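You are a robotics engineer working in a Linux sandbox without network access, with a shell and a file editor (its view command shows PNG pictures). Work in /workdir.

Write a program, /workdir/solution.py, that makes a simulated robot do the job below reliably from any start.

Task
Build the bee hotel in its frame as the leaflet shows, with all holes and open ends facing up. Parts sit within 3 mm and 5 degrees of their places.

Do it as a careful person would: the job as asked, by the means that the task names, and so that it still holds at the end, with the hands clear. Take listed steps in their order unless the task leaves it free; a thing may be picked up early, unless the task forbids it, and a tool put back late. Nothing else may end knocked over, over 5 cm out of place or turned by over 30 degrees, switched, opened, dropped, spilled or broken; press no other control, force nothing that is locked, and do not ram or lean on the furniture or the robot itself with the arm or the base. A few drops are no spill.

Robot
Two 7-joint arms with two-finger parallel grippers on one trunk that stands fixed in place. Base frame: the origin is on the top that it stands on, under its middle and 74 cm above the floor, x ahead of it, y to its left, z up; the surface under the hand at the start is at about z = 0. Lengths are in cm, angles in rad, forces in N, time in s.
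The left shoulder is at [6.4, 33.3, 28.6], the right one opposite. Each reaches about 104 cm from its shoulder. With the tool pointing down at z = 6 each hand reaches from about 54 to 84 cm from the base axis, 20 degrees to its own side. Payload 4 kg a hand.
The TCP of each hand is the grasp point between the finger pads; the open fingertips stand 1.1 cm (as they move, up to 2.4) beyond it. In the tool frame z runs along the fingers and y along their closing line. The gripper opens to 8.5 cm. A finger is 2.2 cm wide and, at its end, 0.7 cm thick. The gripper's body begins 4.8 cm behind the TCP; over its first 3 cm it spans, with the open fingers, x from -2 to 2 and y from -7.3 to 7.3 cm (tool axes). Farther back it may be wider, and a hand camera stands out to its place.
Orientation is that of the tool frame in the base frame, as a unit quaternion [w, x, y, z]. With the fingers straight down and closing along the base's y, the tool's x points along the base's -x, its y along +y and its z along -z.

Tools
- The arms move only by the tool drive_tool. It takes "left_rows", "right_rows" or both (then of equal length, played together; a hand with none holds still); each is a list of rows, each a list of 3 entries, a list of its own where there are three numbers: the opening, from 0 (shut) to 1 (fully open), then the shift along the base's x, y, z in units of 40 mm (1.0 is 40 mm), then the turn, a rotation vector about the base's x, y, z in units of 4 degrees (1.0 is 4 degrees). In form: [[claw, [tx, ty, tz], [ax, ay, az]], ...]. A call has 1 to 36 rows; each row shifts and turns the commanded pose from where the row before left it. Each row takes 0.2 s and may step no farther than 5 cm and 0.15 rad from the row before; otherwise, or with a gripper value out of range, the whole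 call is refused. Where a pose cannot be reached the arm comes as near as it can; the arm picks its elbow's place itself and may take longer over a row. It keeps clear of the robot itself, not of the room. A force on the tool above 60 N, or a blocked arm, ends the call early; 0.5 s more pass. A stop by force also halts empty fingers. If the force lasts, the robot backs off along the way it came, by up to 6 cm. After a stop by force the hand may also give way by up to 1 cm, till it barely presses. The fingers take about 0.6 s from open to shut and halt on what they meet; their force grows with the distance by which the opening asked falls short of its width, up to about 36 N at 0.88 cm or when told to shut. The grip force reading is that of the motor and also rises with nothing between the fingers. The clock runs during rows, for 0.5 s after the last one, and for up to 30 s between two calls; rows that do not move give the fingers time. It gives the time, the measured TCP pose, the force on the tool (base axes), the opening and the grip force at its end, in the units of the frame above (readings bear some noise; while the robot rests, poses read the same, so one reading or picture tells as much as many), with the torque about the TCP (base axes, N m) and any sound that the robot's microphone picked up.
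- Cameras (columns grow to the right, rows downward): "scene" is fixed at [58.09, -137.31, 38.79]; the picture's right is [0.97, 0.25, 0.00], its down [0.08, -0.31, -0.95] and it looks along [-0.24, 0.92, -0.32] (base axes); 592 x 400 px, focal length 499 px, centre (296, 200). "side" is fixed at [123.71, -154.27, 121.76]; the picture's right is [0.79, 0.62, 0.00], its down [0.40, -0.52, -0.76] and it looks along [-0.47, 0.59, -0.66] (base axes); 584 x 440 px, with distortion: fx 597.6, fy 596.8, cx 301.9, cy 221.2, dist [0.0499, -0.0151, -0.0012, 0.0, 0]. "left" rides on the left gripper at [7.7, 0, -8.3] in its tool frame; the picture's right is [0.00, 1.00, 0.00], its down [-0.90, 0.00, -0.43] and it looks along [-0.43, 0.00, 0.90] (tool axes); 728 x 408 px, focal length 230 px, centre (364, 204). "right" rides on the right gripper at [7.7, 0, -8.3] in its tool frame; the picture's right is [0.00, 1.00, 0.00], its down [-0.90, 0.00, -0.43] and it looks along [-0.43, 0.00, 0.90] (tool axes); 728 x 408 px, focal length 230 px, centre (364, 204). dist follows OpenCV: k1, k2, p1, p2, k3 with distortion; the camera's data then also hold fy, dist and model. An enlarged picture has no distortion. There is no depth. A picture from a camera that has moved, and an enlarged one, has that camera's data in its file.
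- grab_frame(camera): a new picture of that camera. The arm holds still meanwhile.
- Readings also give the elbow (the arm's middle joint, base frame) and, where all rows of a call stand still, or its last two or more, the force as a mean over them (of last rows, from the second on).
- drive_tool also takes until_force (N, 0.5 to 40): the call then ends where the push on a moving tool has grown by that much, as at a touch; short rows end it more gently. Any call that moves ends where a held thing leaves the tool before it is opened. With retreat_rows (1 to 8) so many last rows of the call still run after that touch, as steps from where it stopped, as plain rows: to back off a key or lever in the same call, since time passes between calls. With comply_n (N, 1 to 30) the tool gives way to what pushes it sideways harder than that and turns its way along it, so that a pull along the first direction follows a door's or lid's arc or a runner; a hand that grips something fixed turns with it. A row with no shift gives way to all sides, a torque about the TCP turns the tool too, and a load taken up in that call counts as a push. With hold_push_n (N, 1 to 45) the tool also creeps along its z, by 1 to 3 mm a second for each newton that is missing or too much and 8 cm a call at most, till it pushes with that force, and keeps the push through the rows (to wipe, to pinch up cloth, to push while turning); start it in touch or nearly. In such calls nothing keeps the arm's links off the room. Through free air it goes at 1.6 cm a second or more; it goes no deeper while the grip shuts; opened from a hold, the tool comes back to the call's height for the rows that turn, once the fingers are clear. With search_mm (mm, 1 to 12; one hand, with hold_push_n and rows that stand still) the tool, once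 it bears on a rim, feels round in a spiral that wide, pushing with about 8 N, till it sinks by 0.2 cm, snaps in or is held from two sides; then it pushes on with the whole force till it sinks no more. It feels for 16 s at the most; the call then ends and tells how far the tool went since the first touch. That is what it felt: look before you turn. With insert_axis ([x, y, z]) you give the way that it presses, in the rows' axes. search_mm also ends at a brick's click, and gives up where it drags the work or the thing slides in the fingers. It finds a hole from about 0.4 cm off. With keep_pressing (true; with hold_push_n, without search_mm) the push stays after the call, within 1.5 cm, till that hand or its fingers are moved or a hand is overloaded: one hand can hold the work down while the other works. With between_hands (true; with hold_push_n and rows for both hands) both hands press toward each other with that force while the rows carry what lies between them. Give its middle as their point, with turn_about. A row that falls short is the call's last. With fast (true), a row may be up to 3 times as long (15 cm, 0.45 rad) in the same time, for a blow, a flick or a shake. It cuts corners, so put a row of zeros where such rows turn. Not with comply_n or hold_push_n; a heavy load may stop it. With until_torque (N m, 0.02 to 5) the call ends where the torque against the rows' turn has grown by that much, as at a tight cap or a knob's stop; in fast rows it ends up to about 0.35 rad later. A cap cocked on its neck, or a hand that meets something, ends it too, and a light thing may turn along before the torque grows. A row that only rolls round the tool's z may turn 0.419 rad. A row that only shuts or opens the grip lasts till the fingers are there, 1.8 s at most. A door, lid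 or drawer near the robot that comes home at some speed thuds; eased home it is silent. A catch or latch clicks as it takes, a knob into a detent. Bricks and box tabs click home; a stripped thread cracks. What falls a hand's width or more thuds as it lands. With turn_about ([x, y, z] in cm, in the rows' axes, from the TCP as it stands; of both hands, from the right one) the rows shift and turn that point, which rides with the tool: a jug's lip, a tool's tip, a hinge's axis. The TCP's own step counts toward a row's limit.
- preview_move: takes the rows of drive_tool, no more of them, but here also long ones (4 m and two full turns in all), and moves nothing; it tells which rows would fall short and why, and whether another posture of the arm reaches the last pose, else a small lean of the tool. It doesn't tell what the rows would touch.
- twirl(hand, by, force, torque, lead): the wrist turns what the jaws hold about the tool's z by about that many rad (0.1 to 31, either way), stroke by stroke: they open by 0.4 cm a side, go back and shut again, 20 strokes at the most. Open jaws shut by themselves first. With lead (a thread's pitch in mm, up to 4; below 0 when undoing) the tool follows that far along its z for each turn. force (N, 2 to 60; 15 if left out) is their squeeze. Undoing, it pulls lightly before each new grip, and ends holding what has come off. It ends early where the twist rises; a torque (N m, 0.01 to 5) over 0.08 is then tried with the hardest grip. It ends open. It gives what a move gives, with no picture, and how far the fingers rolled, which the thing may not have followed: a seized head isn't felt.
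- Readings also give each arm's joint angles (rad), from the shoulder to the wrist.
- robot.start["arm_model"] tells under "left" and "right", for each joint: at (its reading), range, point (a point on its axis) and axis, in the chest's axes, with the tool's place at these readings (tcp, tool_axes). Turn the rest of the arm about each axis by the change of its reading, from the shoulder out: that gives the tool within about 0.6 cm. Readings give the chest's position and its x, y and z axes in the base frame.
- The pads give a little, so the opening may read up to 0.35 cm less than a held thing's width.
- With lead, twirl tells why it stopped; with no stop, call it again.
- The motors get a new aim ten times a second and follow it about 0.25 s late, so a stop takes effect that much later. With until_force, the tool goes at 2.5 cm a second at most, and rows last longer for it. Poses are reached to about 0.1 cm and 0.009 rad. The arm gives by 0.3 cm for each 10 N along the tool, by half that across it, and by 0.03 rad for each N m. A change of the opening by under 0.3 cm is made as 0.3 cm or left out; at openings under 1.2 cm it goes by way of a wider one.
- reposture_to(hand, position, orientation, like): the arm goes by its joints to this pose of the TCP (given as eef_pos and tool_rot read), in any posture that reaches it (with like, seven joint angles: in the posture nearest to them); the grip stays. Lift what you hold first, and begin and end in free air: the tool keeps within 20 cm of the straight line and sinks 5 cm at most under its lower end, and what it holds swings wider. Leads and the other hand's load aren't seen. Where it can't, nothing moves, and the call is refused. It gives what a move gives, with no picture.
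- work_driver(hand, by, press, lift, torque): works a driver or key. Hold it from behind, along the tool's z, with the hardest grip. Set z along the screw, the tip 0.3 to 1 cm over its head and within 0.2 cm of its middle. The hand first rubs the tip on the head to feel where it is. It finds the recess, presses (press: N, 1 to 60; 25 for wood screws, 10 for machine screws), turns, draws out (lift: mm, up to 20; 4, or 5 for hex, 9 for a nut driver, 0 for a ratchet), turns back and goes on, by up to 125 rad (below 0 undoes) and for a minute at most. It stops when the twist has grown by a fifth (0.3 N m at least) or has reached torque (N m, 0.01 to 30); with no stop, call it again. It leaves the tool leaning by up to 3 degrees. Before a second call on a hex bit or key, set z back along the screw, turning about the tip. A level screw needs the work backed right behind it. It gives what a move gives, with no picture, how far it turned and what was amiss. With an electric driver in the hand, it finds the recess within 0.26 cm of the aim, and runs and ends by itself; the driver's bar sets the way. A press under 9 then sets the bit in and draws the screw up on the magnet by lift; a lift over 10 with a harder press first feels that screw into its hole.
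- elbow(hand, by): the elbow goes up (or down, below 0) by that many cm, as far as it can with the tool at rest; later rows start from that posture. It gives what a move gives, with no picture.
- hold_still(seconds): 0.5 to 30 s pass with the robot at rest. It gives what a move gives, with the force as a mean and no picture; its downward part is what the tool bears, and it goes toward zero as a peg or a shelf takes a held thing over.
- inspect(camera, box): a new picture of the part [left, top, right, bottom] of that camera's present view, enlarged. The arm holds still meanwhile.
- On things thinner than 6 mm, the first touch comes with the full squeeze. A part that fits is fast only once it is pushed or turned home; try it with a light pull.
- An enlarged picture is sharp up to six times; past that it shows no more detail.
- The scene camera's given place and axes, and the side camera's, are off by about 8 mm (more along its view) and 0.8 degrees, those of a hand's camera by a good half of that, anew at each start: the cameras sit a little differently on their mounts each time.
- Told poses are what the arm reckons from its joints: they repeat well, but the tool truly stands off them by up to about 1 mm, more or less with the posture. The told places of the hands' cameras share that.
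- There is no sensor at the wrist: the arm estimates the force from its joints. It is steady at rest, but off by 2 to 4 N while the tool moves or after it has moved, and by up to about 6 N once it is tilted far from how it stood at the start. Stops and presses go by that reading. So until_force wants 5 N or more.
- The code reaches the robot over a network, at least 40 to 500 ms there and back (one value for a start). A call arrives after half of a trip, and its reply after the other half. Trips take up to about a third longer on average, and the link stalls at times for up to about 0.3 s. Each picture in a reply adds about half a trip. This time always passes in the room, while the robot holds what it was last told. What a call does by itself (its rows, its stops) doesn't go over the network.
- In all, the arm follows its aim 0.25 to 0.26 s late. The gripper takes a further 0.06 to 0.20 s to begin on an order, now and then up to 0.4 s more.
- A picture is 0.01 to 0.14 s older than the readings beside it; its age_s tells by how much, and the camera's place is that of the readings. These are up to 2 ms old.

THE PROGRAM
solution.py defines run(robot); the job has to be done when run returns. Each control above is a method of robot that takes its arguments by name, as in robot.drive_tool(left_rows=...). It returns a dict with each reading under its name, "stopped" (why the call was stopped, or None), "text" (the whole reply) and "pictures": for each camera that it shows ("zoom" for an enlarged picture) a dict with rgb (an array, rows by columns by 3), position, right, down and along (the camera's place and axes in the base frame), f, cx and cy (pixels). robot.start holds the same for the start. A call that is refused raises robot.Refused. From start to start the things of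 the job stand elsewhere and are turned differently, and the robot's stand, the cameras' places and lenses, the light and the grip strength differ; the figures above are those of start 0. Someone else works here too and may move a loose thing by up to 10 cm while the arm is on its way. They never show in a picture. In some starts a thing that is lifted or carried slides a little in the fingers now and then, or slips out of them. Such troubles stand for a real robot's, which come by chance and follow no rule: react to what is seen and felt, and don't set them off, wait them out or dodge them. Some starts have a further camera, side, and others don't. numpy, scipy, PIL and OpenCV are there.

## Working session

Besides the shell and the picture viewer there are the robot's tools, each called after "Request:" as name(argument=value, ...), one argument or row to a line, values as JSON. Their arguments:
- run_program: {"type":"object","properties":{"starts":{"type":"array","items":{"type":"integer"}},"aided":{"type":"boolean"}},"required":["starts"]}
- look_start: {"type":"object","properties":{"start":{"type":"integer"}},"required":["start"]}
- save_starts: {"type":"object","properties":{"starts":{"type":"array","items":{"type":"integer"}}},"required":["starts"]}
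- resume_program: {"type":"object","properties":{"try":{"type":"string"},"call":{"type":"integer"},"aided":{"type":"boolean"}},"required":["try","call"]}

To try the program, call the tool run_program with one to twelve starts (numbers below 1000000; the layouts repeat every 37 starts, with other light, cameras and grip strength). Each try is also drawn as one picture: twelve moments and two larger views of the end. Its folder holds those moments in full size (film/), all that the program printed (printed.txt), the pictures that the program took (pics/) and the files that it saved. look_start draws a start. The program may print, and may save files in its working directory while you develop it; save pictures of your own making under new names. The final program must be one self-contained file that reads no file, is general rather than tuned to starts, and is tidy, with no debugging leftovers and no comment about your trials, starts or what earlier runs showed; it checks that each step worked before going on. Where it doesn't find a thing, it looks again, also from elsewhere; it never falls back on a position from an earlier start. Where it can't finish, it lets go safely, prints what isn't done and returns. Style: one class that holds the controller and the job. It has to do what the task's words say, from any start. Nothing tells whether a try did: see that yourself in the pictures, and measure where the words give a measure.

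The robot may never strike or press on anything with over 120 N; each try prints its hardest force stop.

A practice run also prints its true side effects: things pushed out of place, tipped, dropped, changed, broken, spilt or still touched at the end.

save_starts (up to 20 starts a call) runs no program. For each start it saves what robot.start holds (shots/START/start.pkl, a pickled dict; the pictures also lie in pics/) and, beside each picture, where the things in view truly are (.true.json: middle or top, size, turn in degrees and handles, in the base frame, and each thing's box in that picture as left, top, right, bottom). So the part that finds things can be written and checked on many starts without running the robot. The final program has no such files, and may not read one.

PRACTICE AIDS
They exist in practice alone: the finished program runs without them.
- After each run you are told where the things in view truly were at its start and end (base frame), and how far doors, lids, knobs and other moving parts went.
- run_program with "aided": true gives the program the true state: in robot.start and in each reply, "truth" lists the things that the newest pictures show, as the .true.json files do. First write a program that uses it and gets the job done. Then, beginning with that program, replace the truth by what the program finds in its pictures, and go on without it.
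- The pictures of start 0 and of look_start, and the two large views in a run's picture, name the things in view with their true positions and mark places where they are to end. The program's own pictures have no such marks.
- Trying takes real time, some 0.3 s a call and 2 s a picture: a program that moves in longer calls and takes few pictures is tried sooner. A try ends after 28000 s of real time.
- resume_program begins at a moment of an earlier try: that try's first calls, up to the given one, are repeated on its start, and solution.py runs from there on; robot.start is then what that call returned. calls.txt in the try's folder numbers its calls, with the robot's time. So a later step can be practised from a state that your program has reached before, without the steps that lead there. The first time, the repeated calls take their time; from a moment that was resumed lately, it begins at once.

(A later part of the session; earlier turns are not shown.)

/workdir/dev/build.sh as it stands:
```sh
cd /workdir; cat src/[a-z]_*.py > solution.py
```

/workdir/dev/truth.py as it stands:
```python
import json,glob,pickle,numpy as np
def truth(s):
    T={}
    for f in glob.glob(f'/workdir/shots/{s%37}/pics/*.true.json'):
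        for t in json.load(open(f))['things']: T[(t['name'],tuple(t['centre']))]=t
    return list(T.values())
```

```bash
cd /workdir; sed -n 1,400p src/e_robot.py
```

```text
# ---------------------------------------------------------------- the job

TRAVEL_HEIGHT = 11.5
CARRY_GAP = 1.3
FALLEN_TILT = 12.0
SWEEP_RADII = (37.0, 44.0, 30.0)
SWAYS = (0.0, 0.1, 0.1, 0.14, 0.0, 0.14, 0.18, 0.18, 0.22)
FRAME_MIDDLE = level(-12.0)
MOUNT_SPREAD = [0.5, 0.5, 0.5, 0.6, 0.6, 0.6]


def standing(shape):
    """Uncertainty of a thing that stands on a level face."""
    return [0.5, 0.5, 0.0, 0.0, 0.0, 4.0 * bool(shape.symmetry)]


def adrift(shape, spread):
    """Uncertainty of a part that may lie in any way."""
    return spread * np.array([1, 1, 1, 10, 10, 10 * bool(shape.symmetry)])


def foot_of(shape):
    """The corners of a part's foot; of a round one, its middle."""
    corners = shape.solids[0].corners
    return corners[corners[:, 2] == 0] * bool(shape.symmetry)


def overlap(item, other):
    """Whether two things would take up the same room."""
    cores = [(b, apply(inverse(b.pose) @ a.pose, a.shape.skin)) for a, b in ((item, other), (other, item))]
    return any(inside(b.shape.solids, points).any() for b, points in cores)


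def sits_at(part, place):
    """Whether a part is within 3 mm and 5 degrees of a place."""
    offset, symmetry = inverse(place) @ part.pose, part.shape.symmetry
    yaw = (heading(offset[:, 0]) + symmetry / 2) % symmetry - symmetry / 2 if symmetry else 0.0
    shift = apply(offset, part.shape.middle) - part.shape.middle
    return np.linalg.norm(shift) < 0.3 and np.hypot(tilt(offset), yaw) < 5


class BeeHotel:
    """Drives the right arm, keeps track of the parts and builds them in one by one."""

    def __init__(self, robot):
        self.robot = robot
        self.reply = robot.start
        self.aim = self.measured()
        self.gap = FULL_GAP
        self.camera_in_tool = inverse(self.aim) @ self.told_pose(robot.start["pictures"]["right"])
        self.mounts = {"right": np.eye(4), "scene": np.eye(4)}
        self.overview = self.view_of(robot.start["pictures"]["scene"], "scene")
        self.random = np.random.default_rng(0)
        self.steps = leaflet()
        self.frame, self.fixtures, self.off_bench = None, [], None
        self.loose, self.built, self.missed = [], [], []
        self.held, self.in_hand = None, None

    def things(self):
        return [self.frame, *self.built, *self.loose]

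    def scenery(self):
        """All that may hide a part."""
        return self.things() + self.fixtures + [self.held] * bool(self.held)

    def place_of(self, step):
        return self.frame.pose @ step.place

    # ------------------------------------------------------------ moving

    def measured(self):
        w, x, y, z = self.reply["right_tool_rot"]
        return pose(self.reply["right_eef_pos"], np.degrees(Rotation.from_quat([x, y, z, w]).as_rotvec()))

    def drive(self, path, **options):
        """Plays the poses as rows; tells whether the tool got to their end."""
        for first in range(0, len(path), 36):
            rows = []
            for goal in path[first:first + 36]:
                shift, turn = difference(self.aim, goal)
                rows.append([min(1.0, self.gap / FULL_GAP), (shift / 4).tolist(), (turn / 4).tolist()])
                self.aim = goal
            self.reply = self.robot.drive_tool(right_rows=rows, **options)
            shift, turn = difference(self.aim, self.measured())
            short = self.reply["stopped"] or np.linalg.norm(shift) > 1.2 or np.linalg.norm(turn) > 5
            if short:
                self.note("! short", shift, turn, np.array(self.reply["right_joint angles"])) if not self.reply["stopped"] else 0
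                self.aim = self.measured()
            self.check_hold()
            if short:
                return False
        return True

    def check_hold(self):
        """Raises InterruptedError if the fingers have lost their part."""
        if self.held and self.reply["right_finger_gap"] < gap_for(self.held.shape, inverse(self.in_hand)) - 0.45:
            part, self.held = self.held, None
            part.pose = self.aim @ self.in_hand
            self.missed.append(part)
            raise InterruptedError(f"the {part.shape.name} slipped out of the fingers")

    def route(self, goals, stride):
        """Poses that lead through the goals on arcs about the arm's column."""
        path, last = [], self.aim
        for goal in goals:
            start, end = to_polar(last), to_polar(goal)
            shares = np.linspace(0, 1, 13)[1:-1] if np.abs(end - start).max() > 3 else []
            fine = [last, *(leaned_into_reach(from_polar(start + s * (end - start))) for s in shares), goal]
            moves = [difference(a, b) for a, b in zip(fine, fine[1:])]
            cost = np.r_[0, np.cumsum([max(np.linalg.norm(s) / stride, np.linalg.norm(t) / 7.5, 1e-6)
                                       for s, t in moves])]
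            for spent in np.linspace(0, cost[-1], int(cost[-1]) + 2)[1:]:
                i = min(np.searchsorted(cost, spent), len(moves)) - 1
                share = (spent - cost[i]) / (cost[i + 1] - cost[i])
                path.append(nudged(fine[i], share * moves[i][0], share * moves[i][1]))
            last = goal
        return path

    def move(self, *goals, stride=4.0, rest=1, **options):
        return self.drive(self.route(goals, stride) + [goals[-1]] * rest, **options)

    def set_gap(self, gap):
        self.gap = gap
        self.drive([self.aim] * 2)

    def raised(self, tool, lowest=TRAVEL_HEIGHT):
        """The pose lifted till the fingers, and what they hold, clear that height."""
        bottom = apply(tool, gripper_points(self.gap))[:, 2].min()
        if self.held:
            bottom = min(bottom, corners_of(thing(self.held.shape, tool @ self.in_hand))[:, 2].min())
        return nudged(tool, UP * max(0.0, lowest - bottom))

    def rise(self):
        self.move(leaned_into_reach(self.raised(self.aim)), stride=1.5)

    def cross(self, goal, **options):
        """Up, across and down to the goal, over the tops of all parts; tells whether the tool got there."""
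        lowest = TRAVEL_HEIGHT + 1.5 * bool(self.held)
        above = [leaned_into_reach(self.raised(leaned_into_reach(self.raised(tool, lowest)), lowest))
                 for tool in (self.aim, goal)]
        outside = [leaned_into_reach(from_polar(np.r_[22.0, to_polar(tool)[1:4], 0, 0]))
                   if to_polar(tool)[0] < 22 else tool for tool in above]
        apart = np.abs(to_polar(above[0]) - to_polar(above[1]))[[1, 3]].max() > 15
        arrived = self.move(above[0], *outside * int(apart), above[1], goal, **options)
        shift, turn = difference(self.aim, self.measured())
        self.aim = nudged(self.aim, 0.5 * shift, 0.5 * turn)
        return arrived

    def unwind(self):
        """Brings the arm, high in free air, back to its plain posture with the elbow up."""
        self.note("! unwind", np.array(self.reply["right_joint angles"]))
        self.cross(from_polar([40.0, 0.0, 32.0, 180.0, 0, 0]))
        self.reply = self.robot.reposture_to(
            hand="right", position=self.reply["right_eef_pos"], orientation=self.reply["right_tool_rot"],
            like=[0.0, 0.2, 0.0, 1.5, 0.0, 1.4, 0.0])
        self.aim = self.measured()

    def travel(self, goal):
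        """Takes the empty hand to the goal, from the plain posture if the arm has wound up or falls short."""
        if abs(self.reply["right_joint angles"][2]) < 1.3 and self.cross(goal):
            return True
        self.unwind()
        return self.cross(goal)

    def lower(self, distance, stride, force):
        """Feels its way straight down; gives how much of the distance is left."""
        floor, left = self.measured()[2, 3] - distance, distance
        while not self.move(nudged(self.aim, -UP * left), stride=stride, rest=0, until_force=force):
            before, left = left, self.measured()[2, 3] - floor
            if before - left < 0.15 or left < 0.1:
                return left
        return 0.0

    def park_left_arm(self):
        start = np.array(self.reply["left_eef_pos"])
        raised = np.r_[start[:2], 40.0]
        rows = []
        for shift in (raised - start, (42.0, 33.0, 40.0) - raised):
            count = int(np.linalg.norm(shift) / 4) + 1
            rows += [[1.0, (shift / count / 4).tolist(), [0.0, 0.0, 0.0]]] * count
        self.reply = self.robot.drive_tool(left_rows=rows)

    # ------------------------------------------------------------ looking

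    @staticmethod
    def told_pose(picture):
        axes = np.column_stack([picture["right"], picture["down"], picture["along"]])
        return pose(picture["position"], np.degrees(Rotation.from_matrix(axes).as_rotvec()))

    def view_of(self, picture, camera):
        """The picture with its camera's corrected pose."""
        told = self.told_pose(picture)
        tool = told @ inverse(self.camera_in_tool) if camera == "right" else self.measured()
        view = SimpleNamespace(
            image=cv2.GaussianBlur(picture["rgb"].astype(np.float32), (0, 0), 0.7), camera=camera,
            focal=picture["f"], centre=np.array([picture["cx"], picture["cy"]]) - 0.5,
            pose=told @ self.mounts[camera], tool=tool,
            gripper=obstacle(gripper_solids(self.reply["right_finger_gap"]), tool))
        view.usable = usable_part(view)
        return view

    def look(self):
        return self.view_of(self.robot.grab_frame(camera="right")["pictures"]["right"], "right")

    def look_from(self, tools):
        views = []
        for tool in tools:
            self.travel(leaned_into_reach(tool))
            views.append(self.look())
        return views

    def look_closely(self, view, points):
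        """An enlarged view of the points by a camera that hasn't moved since its last view."""
        pixels, size = project(view, points.reshape(-1, 3))[0], np.array(view.image.shape[1::-1])
        low = np.clip(pixels.min(axis=0) - 8, 0, size - 30)
        high = np.clip(pixels.max(axis=0) + 8, low + 30, size)
        reply = self.robot.inspect(camera=view.camera, box=[int(n) for n in (*low, *high)])
        return self.view_of(reply["pictures"]["zoom"], view.camera)

    def look_across(self):
        """An enlarged view of the frame and the held part by the scene camera; none if it misses the frame."""
        view = self.look_closely(self.overview, np.vstack([corners_of(self.frame), corners_of(self.held)]))
        fit([view], [(self.frame, np.zeros(6))], self.scenery(), (0.25, 0.15, 0.1), [0.1, 0.1, 0.1, 0.02, 0.02, 0.1])
        self.note("    across", support([view], self.frame, self.scenery()))
        return [view] if support([view], self.frame, self.scenery())[0] > 0.45 else []

    def sweep(self, radius):
        """Views of the whole work area, taken on an arc about the arm's column."""
        bearings = np.arange(-66.0, 70.0, 19.0)[::-1 if to_polar(self.aim)[1] > 0 else 1]
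        self.move(leaned_into_reach(self.raised(self.aim, 25.0)), rest=0)
        return self.look_from([from_polar([radius, bearing, 27.0, 90.0, 0, 0]) for bearing in bearings])

    def circle(self, middle):
        """Views of a spot from its four sides."""
        tools = [middle @ level(yaw=side) @ downward(-4.0, 0, 21.0, 0) for side in range(0, 360, 90)]
        return self.look_from(sorted(tools, key=lambda tool: to_polar(tool)[3]))

    def ring(self, spot):
        """Four slanting views of a spot."""
        radius, bearing = to_polar(pose(spot))[:2]
        middle, tools = level(*SHOULDER[:2], 0, bearing), []
        for side, outward in ((1, -1), (1, 1), (-1, 1), (-1, -1)):
            away = np.clip(radius, 34, 60) + 11 * outward
            tools.append(middle @ downward(away, -5.0 * side, 18.0 + 0.5 * spot[2], 180 - 90 * side))
        return self.look_from(tools)

    # ------------------------------------------------------------ finding

    def calibrate(self, views, items, reaches):
        """Fits the things and the hand camera's mount to the views together."""
        loose = [(item, standing(item.shape)) for item in items]
        self.mounts["right"] = self.mounts["right"] @ fit(views, loose, items, reaches, MOUNT_SPREAD)

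    def calibrate_scene_camera(self):
        view = self.look_closely(self.overview, corners_of(self.frame) + np.array([[[-3, -3, -3]], [[3, 3, 3]]]))
        seen = thing(FRAME, self.frame.pose)
        scan([view], seen, self.loose, view.pose, [span(4.0, 0.1), span(4.0, 0.1), 0, 0, 0, 0])
        before = view.pose
        view.pose = self.frame.pose @ inverse(seen.pose) @ view.pose
        fit([view], [(self.frame, np.zeros(6))], self.loose, (0.4, 0.3, 0.2, 0.15, 0.1), [1, 1, 1.5, 0.8, 0.8, 0.8])
        self.mounts["scene"] = inverse(before) @ view.pose
        self.overview.pose = view.pose
        self.note("scene", np.r_[difference(np.eye(4), self.mounts["scene"])], support([view], self.frame, self.loose))

    @staticmethod
    def spot_frame(views):
        """The frame's rough pose, or None."""
        (corner, far), cell = WORK_AREA, 0.25
        size = tuple(int(n) for n in (far - corner) / cell)
        plan = cv2.GaussianBlur(plan_of_edges(views, WALL_TOP, corner, size, cell), (0, 0), 0.8)
        points, tangents = level_edges(FRAME, WALL_TOP)
        for x, y, yaw in best_matches(plan, corner, cell, points - FRAME_MIDDLE[:3, 3], tangents, range(0, 360, 3)):
            return level(x, y, 0, yaw) @ inverse(FRAME_MIDDLE)
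        return None

    def measure_frame(self, rough, close, wide):
        """Calibrates the hand camera's mount on the frame; tells whether the views then agree."""
        middles = []
        for view in close:
            seen = thing(FRAME, rough)
            ranges = [span(2.0, 0.2), span(2.0, 0.2), span(1.2, 0.6), 0, 0, span(2, 2)]
            scan([view], seen, [], rough @ FRAME_MIDDLE, ranges)
            fit([view], [(seen, [1, 1, 1, 0.3, 0.3, 3])], [], (0.4, 0.3, 0.2))
            middles.append((seen.pose @ FRAME_MIDDLE)[:3, 3])
        middle = np.mean(middles, axis=0) * (1, 1, 0)
        shift = pose(np.mean([(middle - m) @ view.pose[:3, :3] for m, view in zip(middles, close)], axis=0))
        self.frame = thing(FRAME, level(*middle, heading(seen.pose[:, 0])) @ inverse(FRAME_MIDDLE))
        self.mounts["right"] = self.mounts["right"] @ shift
        for view in close + wide:
            view.pose = view.pose @ shift
        self.calibrate(close + wide, [self.frame], (0.4, 0.3, 0.2, 0.15, 0.1))
        return min(support([view], self.frame, [])[0] for view in close) > 0.7

    def missing(self, shape):
        """How many parts of that shape are not known to be anywhere."""
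        return sum(step.shape is shape for step in self.steps) - sum(item.shape is shape for item in self.scenery())

    def candidates(self, views, shape, area, count):
        """Up to count parts of that shape that the views may show standing ready in the area."""
        corner, cell = np.array(area[0]), 0.15
        size = tuple(int(n) for n in (area[1] - corner) / cell)
        plan = plan_of_edges(views, shape.seat + shape.top, corner, size, cell)
        points, tangents = level_edges(shape, shape.top)
        yaws = np.arange(0, 180, 24 / np.linalg.norm(points[:, :2], axis=1).max()) if shape.symmetry else [0]
        fixed, found = [self.frame, *self.built], []
        for x, y, yaw in islice(best_matches(plan, corner, cell, points, tangents, yaws), 80):
            near = best_views(views, np.array([x, y, shape.seat + shape.top]), 4)
            parts = [thing(shape, level(x, y, shape.seat, yaw + turn), shape.holder - 0.1)
                     for turn in range(0, max(shape.symmetry, 1), 180)]
            off_tint = np.linalg.norm(tint(near, parts[0], fixed) - shape.tint)
            if off_tint > 0.3 or any(overlap(parts[0], other) for other in fixed):
                continue
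            for part in parts:
                fit(near, [(part, standing(shape))], fixed, (0.3, 0.2, 0.12))
                part.merit = support(near, part, fixed)[0] - 0.8 * max(0.0, off_tint - 0.08)
            found.append(max(parts, key=lambda part: part.merit))
            if len(found) == count:
                break
        return found

    def find_parts(self, views, area=WORK_AREA):
        """Adds to the loose parts those missing ones that the views show standing ready in the area."""
        found = [part for shape in KIT if self.missing(shape)
                 for part in self.candidates(views, shape, area, self.missing(shape) + 5)]
        for part in sorted(found, key=lambda part: -part.merit):
            if part.merit > 0.55 and self.missing(part.shape) and not any(overlap(part, t) for t in self.loose):
                self.loose.append(part)
        self.missed = [part for part in self.missed if self.missing(part.shape)]

    def rated(self, views, shape, where):
        """A part fitted to the views from that pose, with a merit that favours its top showing and pointing up."""
        part, things = thing(shape, where, pivot=pose(shape.middle)), self.scenery()
        fit(views, [(part, adrift(shape, 0.5))], things, (0.45, 0.3, 0.2, 0.12))
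        share, count = support(views, part, things)
        off_tint = np.linalg.norm(tint(views, part, self.things()) - shape.tint)
        taken = any(np.linalg.norm(middle_of(part) - middle_of(other)) < 1.5 for other in self.built + self.loose)
        part.merit = (share * min(1.0, count / 80) - 0.8 * max(0.0, off_tint - 0.15) - taken
                      + 0.08 * openness(views, part, things) + 0.02 * part.pose[2, 2])
        return part

    def locate(self, views, shape, area):
        """The missing part of that shape that the views most likely show in the area, standing or fallen."""
        heights = height_map(self.things() + self.fixtures, 0)
        guesses = likely_poses(views, shape, area, heights, self.things(), self.random)
        guesses += [part.pose for part in self.candidates(views, shape, area, 3)]
        for _ in range(2):
            part = max((self.rated(views, shape, where) for where in guesses), key=lambda part: part.merit)
            guesses = twins(shape, part.pose)
        if tilt(part.pose) < 2.5:
            part.pose = level(*part.pose[:3, 3], heading(part.pose[:, 0]))
        elif not shape.symmetry:
            part.pose = part.pose @ level(yaw=heading(part.pose[2]))
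        self.note("  locate", shape.name, middle_of(part), part.pose[:3, 2], part.merit)
        return part

    def search_near(self, shape, spot):
        """Looks round a spot for a missing part, and again round what it finds if that is off the middle."""
        self.gap = FULL_GAP
        for attempt in range(2):
            part = self.locate(self.ring(spot), shape, around(spot, 17))
            if part.merit > 0.6 and (attempt or np.linalg.norm((middle_of(part) - spot)[:2]) < 8):
                self.loose.append(part)
                return
            if part.merit < 0.4:
                return
            spot = middle_of(part)

    def search(self, shapes):
        """Looks for missing parts where they were last missed, and for those of the shapes all over the work area."""
        while self.missed:
            part = self.missed.pop()
            if self.missing(part.shape):
                self.search_near(part.shape, middle_of(part))
        for radius in SWEEP_RADII:
            if any(map(self.missing, shapes)):
                views = self.sweep(radius)
                self.find_parts(views)
                self.note("  search", radius, *[shape.name for shape in filter(self.missing, KIT)])
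                for shape in filter(self.missing, shapes):
                    self.search_near(shape, middle_of(self.locate(views, shape, WORK_AREA)))

    def survey(self):
        """Finds the frame and the parts, and calibrates the cameras on them."""
        for radius in SWEEP_RADII:
            self.mounts["right"] = np.eye(4)
            wide = self.sweep(radius)
            rough = self.spot_frame(wide)
            close = [] if rough is None else self.circle(rough @ FRAME_MIDDLE)
            if close and self.measure_frame(rough, close, wide):
                break
        else:
            raise RuntimeError("the frame was not found")
        self.find_parts(close + wide)
        self.calibrate(close + wide, self.things(), (0.2, 0.15, 0.1))
        self.calibrate_scene_camera()
        self.search(KIT)
        self.map_bench()
```

```bash
cd /workdir; sed -n 401,800p src/e_robot.py; cat src/z_dev.py
```

```text
    def map_bench(self):
        """Notes from the places of the frame and the parts where the cleats, the holders and the bench are."""
        groups = [[part for part in self.loose if part.shape.holder == height]
                  for height in {part.shape.holder for part in self.loose} - {0.0}]
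        self.fixtures = [obstacle(CLEATS, self.frame.pose), *map(holder_of, groups)]
        self.off_bench = off_bench_map(self.things())

    def forget(self, part):
        self.loose = without(self.loose, part)
        self.missed.append(part)

    def confirm(self, view, part, least=0.6):
        """Fits a loose part to the view; forgets it if it should be seen there and isn't."""
        before = part.pose
        spread = standing(part.shape) if tilt(part.pose) < FALLEN_TILT else adrift(part.shape, 0.08)
        fit([view], [(part, spread)], self.scenery(), (0.4, 0.3, 0.2, 0.12))
        share, count = support([view], part, self.scenery())
        self.note("  seen" if least > 0.5 else "  gone", part.shape.name, np.r_[difference(before, part.pose)][[0, 1, 5]], (share, count)) if least > 0.5 or (share < least and count > 30) else 0
        if share < least and count > 30:
            self.forget(part)
            return False
        return True

    def review(self, view):
        """Checks that the loose parts near the hand are still where they were; looks in the view for any that aren't."""
        for part in self.loose:
            if np.linalg.norm(part.pose[:2, 3] - view.tool[:2, 3]) < 22 and best_views([view], middle_of(part), 1):
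                before = part.pose
                self.confirm(view, part, least=0.4)
                part.pose = before

    # ------------------------------------------------------------ picking

    @staticmethod
    def awkwardness(tool, gap, things):
        """Cost of a tool pose: infinite where the arm can't take it or the gripper has no room."""
        room = 0.0 if strain(tool) else clearance(tool, gap, things)
        return np.inf if room < 0.03 else 1 / min(room, 1.2) + ((to_polar(tool)[3] - 180) / 150) ** 4

    def placings(self, step, grip):
        """(cost, turn) of the best way round in which a part in that grip can be set in its place."""
        return min((self.awkwardness(self.place_of(step) @ level(yaw=turn) @ grip, step.shape.width + 0.4,
                                     [self.frame, *self.built]), turn)
                   for turn in range(0, 360, step.shape.symmetry or 15))

    def top_grip(self, step, part):
        """(cost, grip) of the best grip on an upright part in which it can go straight to its place."""
        shape, best = part.shape, (np.inf, None)
        others = [COLUMN, *without(self.things(), part)]
        for lean in sorted(range(-15, 43, 3), key=abs):
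            for turn in range(0, 360, shape.grip_step) if 0.25 * abs(lean) < best[0] else ():
                grip = level(yaw=turn) @ grip_pose(shape, lean)
                cost = 0.25 * abs(lean) + self.awkwardness(part.pose @ grip, shape.width + 1.2, others)
                if cost < best[0]:
                    best = min(best, (cost + self.placings(step, grip)[0], grip), key=lambda choice: choice[0])
        return best

    def any_grip(self, part):
        """(cost, grip) of a good grip on a part that lies in any way; chance varies it from one attempt to the next."""
        others, best = [COLUMN, *without(self.things(), part)], (np.inf, None)
        grips = [(cost + self.random.uniform(0, 0.5), grip) for cost, grip in grips_from_all_sides(part)]
        for cost, grip in sorted(grips, key=lambda choice: choice[0]):
            if cost > best[0]:
                break
            tool, gap = part.pose @ grip, gap_for(part.shape, grip) + 1.2
            room = 0.0 if strain(tool) else min(clearance(nudged(tool, way_out(tool, d)), gap, others) for d in (0, 2))
            if room > 0.08:
                cost += 0.15 / room + 4 * (clearance(tool, gap, self.fixtures) < 0.08)
                best = min(best, (cost, grip), key=lambda choice: choice[0])
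        return best

    def choose(self, step, parts):
        """The part to take for the step, the grip, and whether the part can go to its place in that grip."""
        upright = [part for part in parts if tilt(part.pose) < FALLEN_TILT]
        fallen = [part for part in parts if tilt(part.pose) >= FALLEN_TILT]
        for group, direct in ((fallen, False), (upright, True), (upright, False)):
            choices = [(*(self.top_grip(step, part) if direct else self.any_grip(part)), part) for part in group]
            cost, grip, part = min(choices, key=lambda choice: choice[0], default=(np.inf, None, None))
            if cost < np.inf:
                self.note("pick" if direct else "! rescue", step.shape.name, cost, part.pose[:3, 3], to_polar(part.pose @ grip))
                return part, grip, direct
        raise RuntimeError(f"the {step.shape.name} " + ("can't be gripped as it lies" if parts else "was not found"))

    def gauge(self, block):
        """Measures from straight above which side of a nearly square block is the longer; tells whether it is there."""
        radius, bearing = to_polar(block.pose)[:2]
        above = from_polar([radius + 1.0, bearing, 18.0 + block.pose[2, 3], 40.0 if radius < 35 else 180.0, 0, 0])
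        view, = self.look_from([above @ pose(-self.camera_in_tool[:3, 3] * (1, 1, 0))])
        if not self.confirm(view, block):
            return False
        view = self.look_closely(view, corners_of(block))
        seen = thing(block.shape, block.pose)
        fit([view], [(seen, [0.1, 0.1, 0.2, 0, 0, 1])], [], (0.12, 0.08))
        points, tangents = visible_edges(view, seen, [])
        planes, miss, _ = match_edges(view, points, tangents, 0.1)
        local = apply(inverse(seen.pose), points)
        beyond = -miss * np.sign(dot(planes, (points - seen.pose[:3, 3]) * (1, 1, 0)))
        sides = [beyond[side * local[:, axis] > 2.3] for axis in (0, 1) for side in (-1, 1)]
        excess = [np.median(side) if len(side) else 0.0 for side in sides]
        self.note("  gauge", np.array([sum(excess[:2]) + block.shape.length, sum(excess[2:]) + block.shape.width]) * 10, *map(len, sides))
        if sum(excess[:2]) + block.shape.length > sum(excess[2:]) + block.shape.width:
            block.pose = block.pose @ level(yaw=90)
        return True

    def take(self, part, grip):
        """Closes the fingers on a loose part; tells whether they hold it."""
        gap = gap_for(part.shape, grip)
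        self.gap = min(FULL_GAP, gap + 4.0)
        view, = self.look_from([self.raised(part.pose @ grip, max(TRAVEL_HEIGHT, corners_of(part)[:, 2].max() + 2))])
        self.review(view)
        if self.missed or not self.confirm(view, part):
            return False
        goal = part.pose @ grip
        self.gap = gap + 1.2
        entry = nudged(goal, way_out(goal, self.raised(goal, corners_of(part)[:, 2].max() + 0.8)[2, 3] - goal[2, 3]))
        self.move(entry, until_force=15)
        self.move(goal, stride=0.6, until_force=12)
        if self.confirm(self.look(), part) and np.linalg.norm(difference(self.measured(), part.pose @ grip)[0]) < 0.4:
            self.set_gap(0.0)
            self.note("    gap", self.reply["right_finger_gap"])
            if abs(self.reply["right_finger_gap"] - gap) < 0.3:
                shift, turn = difference(inverse(grip), inverse(self.measured()) @ part.pose)
                self.held, self.in_hand = part, nudged(inverse(grip), shift * (1, 0, 1), turn * (0, 1, 0))
                self.loose = without(self.loose, part)
                self.note("  gripped")
                return True
            self.set_gap(gap + 1.2)
            self.forget(part)
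        self.note("! take failed", difference(self.measured(), part.pose @ grip)[0])
        self.move(entry, stride=1.5)
        return False

    # ------------------------------------------------------------ carrying

    def track_held(self, views):
        """Follows the held part as it slides or turns between the pads; gives the share of its edges that agree."""
        part, tool, things = self.held, views[0].tool, self.things() + self.fixtures
        kept, slid = (thing(part.shape, tool @ self.in_hand, pivot=inverse(self.in_hand)) for _ in range(2))
        scan(views, slid, things, tool, [span(1.8, 0.15), 0, span(1.8, 0.15), 0, span(21, 1.5), 0])
        for guess in (kept, slid):
            fit(views, [(guess, [0.2, 0.1, 0.2, 0.5, 1.5, 0.5])], things, (0.3, 0.2, 0.12, 0.08))
            shares, counts = np.transpose([support([view], guess, things) for view in views])
            guess.merit = np.average(shares, weights=np.minimum(counts, 30) + 1e-6)
        best = slid if kept.merit < 0.85 and slid.merit > kept.merit + 0.07 else kept
        part.pose, self.in_hand = best.pose, inverse(tool) @ best.pose
        self.note("    in hand", np.r_[difference(self.gripped, self.in_hand)], *[support([view], part, things) for view in views], "SLID" * (best is slid))
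        return best.merit

    def check_grip(self, view):
        """Measures how the part sits in the fingers, from the hand camera's view and from across the bench."""
        self.held.pose = view.tool @ self.in_hand
        if self.track_held([view, *self.look_across()]) < 0.6:
            self.track_held([view])

    def heights(self, margin):
        """The height map of all that is known, with a wide berth round the spots where parts were missed."""
        unsure = [obstacle([disc(13, 0, CANE_HEIGHT)], level(*part.pose[:2, 3])) for part in self.missed]
        return height_map(self.things() + self.fixtures + unsure, margin)

    def legs_to(self, goal, gap):
        """Tool poses that take the held part to above the goal, in legs that end after each climb."""
        grip, last = inverse(self.in_hand), self.aim @ self.in_hand
        legs = [[]]
        for where in low_way(self.held.shape, grip, last, goal, self.heights(1.0), self.off_bench):
            where = nudged(where, UP * gap)
            climb = where[2, 3] - last[2, 3]
            if abs(climb) > 0.3:
                legs[-1].append(nudged(last, UP * climb) if climb > 0 else nudged(where, -UP * climb))
            if climb > 1.5:
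                legs.append([])
            legs[-1].append(where)
            last = where
        return [[leaned_into_reach(where @ grip) for where in leg] for leg in legs]

    def carry(self, goal):
        """Carries the held part to above the goal, slowly and low so that it can't fall far; tells whether it got there."""
        gap, corners = CARRY_GAP, self.held.shape.solids[0].corners
        for _ in range(8):
            planned, legs = self.in_hand, self.legs_to(goal, gap)
            self.note("  way", [(len(leg), round(float((leg[-1] @ planned)[2, 3]), 1)) for leg in legs].__repr__())
            for leg in legs:
                arrived = self.move(*leg, stride=1.5, rest=0, until_force=15)
                if arrived and leg is legs[-1]:
                    return True
                if not arrived:
                    self.note("! carry stopped", self.reply["stopped"], self.aim[:3, 3], np.array(self.reply["right_force"]))
                    gap += 1.0
                view = self.look()
                self.check_grip(view)
                self.review(view)
                if not arrived or np.abs(apply(self.in_hand, corners) - apply(planned, corners)).max() > 0.5:
                    break
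        return False

    def release(self):
        """Lets go of the held part and rises clear of it."""
        part, self.held = self.held, None
        part.pose, part.cover = self.measured() @ self.in_hand, -1.0
        self.set_gap(gap_for(part.shape, inverse(self.in_hand)) + 0.5)
        self.move(leaned_into_reach(self.raised(self.aim, max(TRAVEL_HEIGHT, corners_of(part)[:, 2].max() + 1))), stride=1.0)
        return part

    def set_down(self):
        """Sets the held part down on a free spot of the bench, upright if the grip allows it."""
        self.move(leaned_into_reach(self.raised(self.aim)), stride=1.0, until_force=20)
        self.check_grip(self.look())
        distance = np.hypot(MAP_X - self.aim[0, 3], MAP_Y - self.aim[1, 3])
        for _ in range(4):
            tolls = 3 * self.off_bench + 0.03 * distance + self.random.uniform(0, 0.5, distance.shape)
            spot = free_spot(self.held.shape, inverse(self.in_hand), self.heights(2.5), tolls)
            self.note("! set down", spot[:3, 3], spot[:3, 2], to_polar(spot @ inverse(self.in_hand)))
            if self.cross(leaned_into_reach(self.raised(spot @ inverse(self.in_hand))), stride=1.5):
                break
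        self.check_grip(self.look())
        if self.move(nudged(spot, UP * 1.2) @ inverse(self.in_hand), stride=1.0, until_force=12):
            self.check_grip(self.look())
            self.move(nudged(spot, UP * 0.4) @ inverse(self.in_hand), stride=0.5, until_force=12)
        left = self.lower(1.0, 0.12, 8)
        self.note("! down", left, np.r_[difference(spot, self.measured() @ self.in_hand)])
        part = self.release()
        part.pose = nudged(spot, (part.pose - spot)[:3, 3] * (1, 1, 0))
        self.loose.append(part)

    # ------------------------------------------------------------ placing

    def track_frame(self, view):
        """Follows the frame, with all that is built into it, as it shifts between its cleats."""
        before = self.frame.pose
        self.frame.pose = level(*before[:2, 3], 0, heading(before[:, 0]))
        fit([view], [(self.frame, [0.2, 0.2, 0.05, 0.1, 0.1, 0.5])], self.scenery(), (0.35, 0.2, 0.12, 0.08))
        for part in self.built:
            part.pose = self.frame.pose @ inverse(before) @ part.pose
        self.note("    frame", self.frame.pose[:3, 3], heading(self.frame.pose[:, 0]), support([view], self.frame, self.scenery()))

    def sight(self, step):
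        """Looks at the held part and at the frame; gives the part's place, which for a cane goes by the plate."""
        view = self.look()
        self.held.pose = view.tool @ self.in_hand
        self.track_frame(view)
        self.check_grip(view)
        if step.shape is THICK_CANE or step.shape is THIN_CANE:
            plate = next(part for part in self.built if part.shape is CANE_PLATE)
            fit([view], [(plate, [0.1, 0.1, 0.03, 0.1, 0.1, 0.5])], self.scenery(), (0.2, 0.12, 0.08))
            return plate.pose @ level(-PLATE_X, 0, -LEDGE_TOP) @ step.place
        return self.place_of(step)

    def align(self, goal):
        """Corrects the aim till the readings put the held part's foot at the goal, well within its slack."""
        shape = self.held.shape
        foot = foot_of(shape)
        for attempt in range(10):
            now = self.measured() @ self.in_hand
            miss = apply(inverse(goal) @ now, foot) - foot
            if np.max(np.abs(miss) / (*shape.slack, 0.3)) < 0.45 + 0.05 * attempt:
                break
            shift, turn = difference(now, goal)
            gain = 1.0 if np.linalg.norm(shift) > 0.15 else 0.7
            self.move(nudged(now, gain * shift, gain * turn) @ inverse(now) @ self.aim, stride=1.0, until_force=20)
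        self.note("    aligned", attempt, np.r_[difference(np.eye(4), inverse(goal) @ self.measured() @ self.in_hand)])

    def height_over(self, place):
        return (self.measured() @ self.in_hand)[2, 3] - place[2, 3]

    def sway_down(self, sway):
        """Feels for a tight opening just below by swaying while it sinks."""
        foot, turn = self.aim @ self.in_hand, np.degrees(0.8 * sway / max(self.held.shape.length, 6.0))
        swings = np.sin(2 * np.pi * np.arange(1, 37)[:, None] / (9, 7.2, 12)) * (sway, sway, turn)
        self.drive([nudged(foot @ level(x, y, 0, yaw), -UP * sunk) @ inverse(self.in_hand)
                    for (x, y, yaw), sunk in zip(swings, np.linspace(0.2, 0.65, len(swings)))], until_force=12)

    def insert(self, step, turn, sway):
        """Brings the held part from just above its place down to its seat; tells whether it got there."""
        depth = step.entry - step.place[2, 3]
        goal = self.sight(step) @ turn
        self.align(nudged(goal, UP * (depth + 0.3)))
        if sway:
            self.sway_down(sway)
        left = self.lower(self.height_over(goal) - depth + 0.9, 0.15, 8)
        self.note("  entry", left, np.r_[difference(np.eye(4), inverse(goal) @ self.measured() @ self.in_hand)] - [0, 0, depth, 0, 0, 0])
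        goal = self.sight(step) @ turn
        self.note("  entered", np.r_[difference(np.eye(4), inverse(goal) @ self.measured() @ self.in_hand)] - [0, 0, depth, 0, 0, 0])
        foot = apply(inverse(goal) @ self.held.pose, foot_of(step.shape))
        if foot[:, 2].max() > depth - 0.35 or tilt(self.held.pose) > 3:
            return False
        left = self.lower(self.height_over(goal) - 0.3, 0.45, 15)
        if left < 0.3:
            self.move(nudged(self.aim, -UP * 0.7), stride=0.12, rest=0, until_force=8)
        self.note("  seated", left, np.r_[difference(np.eye(4), inverse(goal) @ self.measured() @ self.in_hand)])
        return self.height_over(goal) < 0.3

    def place(self, step):
        """Brings the held part to its seat; tells whether it got there."""
        turn = level(yaw=self.placings(step, inverse(self.in_hand))[1])
        if not self.carry(self.place_of(step) @ step.approach @ turn):
            return False
        goal = self.sight(step) @ turn
        if clearance(goal @ inverse(self.in_hand), step.shape.width, [self.frame, *self.built]) < -0.1:
            self.note("! no room")
            return False
        lowest = step.entry + 0.4 - goal[2, 3]
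        way = [nudged(goal, UP * height) for height in (max(self.height_over(goal), lowest), lowest)]
        self.move(*(leaned_into_reach(where @ inverse(self.in_hand)) for where in way), stride=1.0, until_force=10)
        for sway in SWAYS:
            if self.insert(step, turn, sway):
                return True
            self.move(self.raised(self.aim, step.entry + 0.5), stride=0.5)
        return False

    def check_seat(self, step, part):
        """Looks at a part just released: it counts as built in if it is seen at its place, else as missed."""
        view, seen = self.look(), thing(part.shape, self.place_of(step))
        self.built.append(seen)
        self.track_frame(view)
        fit([view], [(seen, [0.2, 0.2, 0.1, 0.5, 0.5, bool(part.shape.symmetry)])], self.scenery(), (0.3, 0.2, 0.12, 0.08))
        self.note("  check", np.r_[difference(np.eye(4), inverse(self.place_of(step)) @ seen.pose)], support([view], seen, self.scenery()))
        if support([view], seen, self.scenery())[0] < 0.6 or not sits_at(seen, self.place_of(step)):
            self.missed.append(self.built.pop())
        self.review(view)

    # ------------------------------------------------------------ building

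    def attempt(self, step):
        """One attempt at a step; it may only get as far as finding the part or standing it up."""
        self.search([step.shape])
        parts = [part for part in self.loose if part.shape is step.shape]
        for part in parts:
            if sits_at(part, self.place_of(step)):
                self.note("! found in place")
                self.loose = without(self.loose, part)
                self.built.append(part)
                return
        part, grip, direct = self.choose(step, parts)
        if direct and step.shape is DRILLED_BLOCK:
            if not self.gauge(part):
                return
            part, grip, direct = self.choose(step, [part])
        if self.take(part, grip):
            if direct and self.place(step):
                self.check_seat(step, self.release())
            else:
                self.set_down()

    def carry_out(self, step):
        done = len(self.built)
        for _ in range(14):
            try:
                self.attempt(step)
            except InterruptedError as loss:
                self.note("LOST", self.aim[:3, 3])
                print(f"{loss}; looking for it")
                self.rise()
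            if len(self.built) > done:
                return
        raise RuntimeError(f"the {step.shape.name} could not be set in its place")

    def check_hotel(self):
        """Looks at the hotel from all sides; gives the steps whose parts aren't seen in their places."""
        self.gap = FULL_GAP
        views = self.circle(self.frame.pose @ FRAME_MIDDLE)
        fit(views, [(item, standing(item.shape)) for item in (self.frame, *self.built)], self.scenery(), (0.2, 0.12, 0.08))
        self.note("final", *[(support(views, part, self.scenery())[0], 100 * np.linalg.norm((part.pose - self.place_of(step))[:3, 3])) for step, part in zip(self.steps, self.built)])
        return [step for step, part in zip(self.steps, self.built)
                if support(views, part, self.scenery())[0] < 0.5 or not sits_at(part, self.place_of(step))]

    def withdraw(self):
        """Puts down whatever is still held and lifts the hand clear."""
        with suppress(InterruptedError):
            if self.held:
                self.set_down()
        self.move(leaned_into_reach(self.raised(self.aim, 25.0)), stride=2.0)

    def build(self):
        try:
            self.park_left_arm()
            self.survey()
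            for step in self.steps:
                self.note("== step", len(self.built), "t", self.reply["t"])
                self.carry_out(step)
            undone = self.check_hotel()
        except (RuntimeError, self.robot.Refused) as trouble:
            print(f"Stopping: {trouble}")
            self.note("FAILED", repr(trouble))
            undone = self.steps[len(self.built):]
        self.withdraw()
        print("Not done: " + ", ".join(step.shape.name for step in undone) if undone else "The bee hotel is built.")


import pickle, time
np.set_printoptions(precision=3, suppress=True, linewidth=200)
class Dev(BeeHotel):
    def __init__(self, robot):
        self.log = []; self.trace = []; self.notes = open('notes.txt', 'w'); self.tag = 'survey'
        super().__init__(robot)
    def view_of(self, picture, camera):
        v = super().view_of(picture, camera)
        if not hasattr(self, 'steps'): return v
        ok, jpg = cv2.imencode('.png', picture['rgb'])
        self.log.append(dict(tag=self.tag, pic={k: w for k, w in picture.items() if k != 'rgb'}, png=jpg, gap=self.reply['right_finger_gap'], mount=self.mounts[camera].copy(), camera=camera, tool=self.measured(), cit=self.camera_in_tool,
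                             frame=None if self.frame is None else self.frame.pose.copy(), loose=[(t.shape.name, t.pose.copy()) for t in self.loose], built=[(t.shape.name, t.pose.copy()) for t in self.built], held=self.held and (self.held.shape.name, self.in_hand.copy())))
        return v
    def drive(self, path, **options):
        try: ok = super().drive(path, **options)
        except InterruptedError:
            self.note('  lost in path of', len(path), 'foot', self.missed[-1].pose[:3, 3]); raise
        r = self.reply
        s, t = difference(path[-1], self.measured())
        self.trace.append((self.tag, len(path), options, r['t'], r['right_eef_pos'], s, t, r['right_force'], r['right_finger_gap'], r['right_joint angles'], r['stopped']))
        if r['stopped'] and not options: self.note('STOP', r['stopped'])
        return ok
    def save(self):
        pickle.dump(self.log, open('log.pkl', 'wb')); pickle.dump(self.trace, open('trace.pkl', 'wb')); self.notes.close()
    def note(self, *a):
        if a[0] == '== step': self.tag = 'step%d' % a[1]
        if a[0] == '  gripped': self.gripped = self.in_hand; return
        print(*[('(%.2f,%d)' % x if isinstance(x, tuple) and len(x) == 2 else '%.2f' % x if isinstance(x, float) else x.round(2) if isinstance(x, np.ndarray) else x) for x in a], '#%d' % (len(self.log) - 1), file=self.notes)
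def run(robot):
    h = Dev(robot)
    try: h.build()
    finally: h.save()
```

```bash
cd /workdir/dev; cat t16.py; cat off.py; cat rep.py; cat pv.py; ls ../runs | tail -30
```

```text
from off import *
for run,idx,sh,spot in (('016_start7',range(145,149),THICK_CANE,(42,-28)),('016_start8',range(49,53),DIVIDER,(50,-62)),('016_start7',range(149,157),THICK_CANE,None),('017_start5',range(67,71),DRILLED_BLOCK,(27,-1)),('017_start7',range(26,30),PLAIN_SHELF,(36.6,-79))):
    h,V=prep(run,idx); h.note=lambda *a: print(*a); t=time.time()
    part=h.locate(V,sh,around(np.array(spot),17) if spot else WORK_AREA); print(run,'%.1fs'%(time.time()-t),'open',openness(V,part,h.scenery()))
    h.loose.append(part); t=time.time(); c,g=h.any_grip(part); print('  grip %.2f %.1fs'%(c,time.time()-t))
    if g is None: continue
    print('  tool',to_polar(part.pose@g),'tcp in part',g[:3,3],'lean',tilt(g@TOOL_DOWN),'bite',bite(sh,g),'clear',clearance(part.pose@g,gap_for(sh,g),without(h.things(),part)+h.fixtures)); h.loose.pop(); t=time.time()
    s=free_spot(sh,g,h.heights(2.5),3*h.off_bench); print('  spot',s[:3,3],s[:3,2],to_polar(s@g),'%.1fs'%(time.time()-t))
import sys, glob, pickle, time, importlib, cv2, numpy as np
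sys.path.insert(0,'/workdir'); sys.path.insert(0,'/workdir/dev')
from solution import *
import solution as S
from mont import mont
from truth import truth
np.set_printoptions(precision=3,suppress=True,linewidth=200)
SHAPES={s.name:s for s in vars(S).values() if isinstance(s,SimpleNamespace) and hasattr(s,'edges')}
def logs(run):
    d=glob.glob(f'/workdir/runs/{run}'+('' if '_' in run else '_*'))[0]
    return pickle.load(open(d+'/log.pkl','rb')), int(d.split('start')[1].split('_')[0])
def hotel(e):
    h=BeeHotel.__new__(BeeHotel); h.camera_in_tool=e['cit']; h.mounts={'right':e['mount'],'scene':e['mount']}; h.measured=lambda: e['tool']; h.note=lambda *a: None; h.steps=leaflet(); h.fixtures=[]; h.missed=[]; h.held=None; h.random=np.random.default_rng(0); h.gap=8.5; h.cast=e.get('cast',np.zeros(2)); h.reply={'right_finger_gap':e['gap']}
    h.frame=None if e['frame'] is None else thing(FRAME,e['frame'].copy())
    h.loose=[thing(SHAPES[n],p.copy()) for n,p in e['loose']]; h.built=[thing(SHAPES[n],p.copy()) for n,p in e['built']]
    return h
def view(e,mount=None):
    h=hotel(e)
    if mount is not None: h.mounts['right']=mount
    rgb=cv2.imdecode(e['png'],1); v=h.view_of(dict(e['pic'],rgb=rgb),e.get('camera','right')); v.rgb=rgb; v.tag=e['tag']; return v
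def draw(v,items,things=None,k=1.5,box=None):
    im=cv2.resize(v.rgb[:,:,::-1],None,fx=k,fy=k,interpolation=cv2.INTER_CUBIC)
    for it in items:
        p,t=visible_edges(v,it,things or items)
        if not len(p): continue
        _,miss,st=match_edges(v,p,t,0.15); u,d=project(v,p)
        for q,m,s,dd in zip(u,miss,st,d):
            good=s>6 and abs(m)<0.04+0.6*dd/v.focal
            cv2.circle(im,tuple(np.round(((q+0.5)*k-0.5)*8).astype(int)),7,(255,255,0) if good else (255,0,255),-1,cv2.LINE_AA,3)
    if box is not None: im=im[int(box[1]*k):int(box[3]*k),int(box[0]*k):int(box[2]*k)]
    cv2.putText(im,v.tag,(3,14),0,0.5,(0,255,255),1)
    return im
def short(T):
    return np.r_[T[:3,3],np.degrees(Rotation.from_matrix(T[:3,:3]).as_rotvec())]
def prep(run,idx):
    L,s=logs(run); h0=hotel([e for e in L if e['tag']=='step0'][0]); h0.map_bench()
    h=hotel(L[idx[-1]]); h.fixtures=h0.fixtures; h.off_bench=h0.off_bench
    return h,[view(L[i]) for i in idx]
"""rep.py RUN [starts]: condensed report of the notes"""
import re,sys,glob
for d in sorted(glob.glob(f'/workdir/runs/{sys.argv[1]}_start*'),key=lambda d:int(d.split('start')[1])):
    s=d.split('start')[1]
    if sys.argv[2:] and s not in sys.argv[2:]: continue
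    print('#####',s); step=None; last=None
    for l in open(d+'/notes.txt'):
        l=l.rstrip()
        if l.startswith('== step'): step=l.split()[2]
        m=re.search(r'in hand \[(.*?)\] \((.*?),',l); show=False
        if m:
            v=[float(x) for x in m.group(1).split()]
            show=(max(map(abs,v[:3]))>0.3 or max(map(abs,v[3:]))>2 or float(m.group(2))<0.75) and not(last and last[0]==step and max(abs(a-b)*w for a,b,w in zip(v,last[1],[5,5,5,1,1,1]))<1) or 'SLID' in l
            if show: last=(step,v)
        elif l.startswith(('LOST',)): print(step,'LOST',l[-30:])
        elif l.startswith(('FAILED','STOP','  search','  gone','  lost','!')): show=True
        elif l.startswith('  gauge'): show='nan' in l
        elif l.startswith('  entry'): show=float(l.split()[1])>0.29
        elif l.startswith('  seated'): show=float(l.split()[1])>0.2
        elif l.startswith(('  check','    across','  seen')): show=float(re.search(r'\((.*?),',l).group(1))<(0.5 if 'across' in l else 0.75)
        if show: print(step,re.sub(' +',' ',l)[:115])
"""pv.py k box run:idx[r] ...   overlay of logged state"""
from off import *
k=float(sys.argv[1]); box=eval(sys.argv[2]); ims=[]
for a in sys.argv[3:]:
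    run,i=a.split(':'); raw=i.endswith('r'); i=int(i.rstrip('r')); L,s=logs(run); e=L[i]; v=view(e); h=hotel(e); T=[t for t in h.things() if t]
    if e.get('held'): T.append(thing(SHAPES[e['held'][0]],v.tool@e['held'][1]))
    v.tag='%s %d %s'%(run,i,v.tag); ims.append(draw(v,[] if raw else T,T,k,box))
mont(ims,'/workdir/dev/m1.png',max(1,int(1600/ims[0].shape[1])))
011_start7
012_start0
013_start0
014_start0
015_start1
015_start10
015_start2
015_start3
015_start4
015_start5
015_start6
015_start7
015_start8
015_start9
016_start1
016_start3
016_start4
016_start5
016_start6
016_start7
016_start8
016_start9
017_start3
017_start40
017_start42
017_start44
017_start45
017_start5
017_start7
017_start8
```

```bash
cd /workdir/dev; sh build.sh; python pv.py 1.1 None 017_start5:67r 017_start5:68r 017_start5:69r 017_start5:70r
```

```text
(no output)
```

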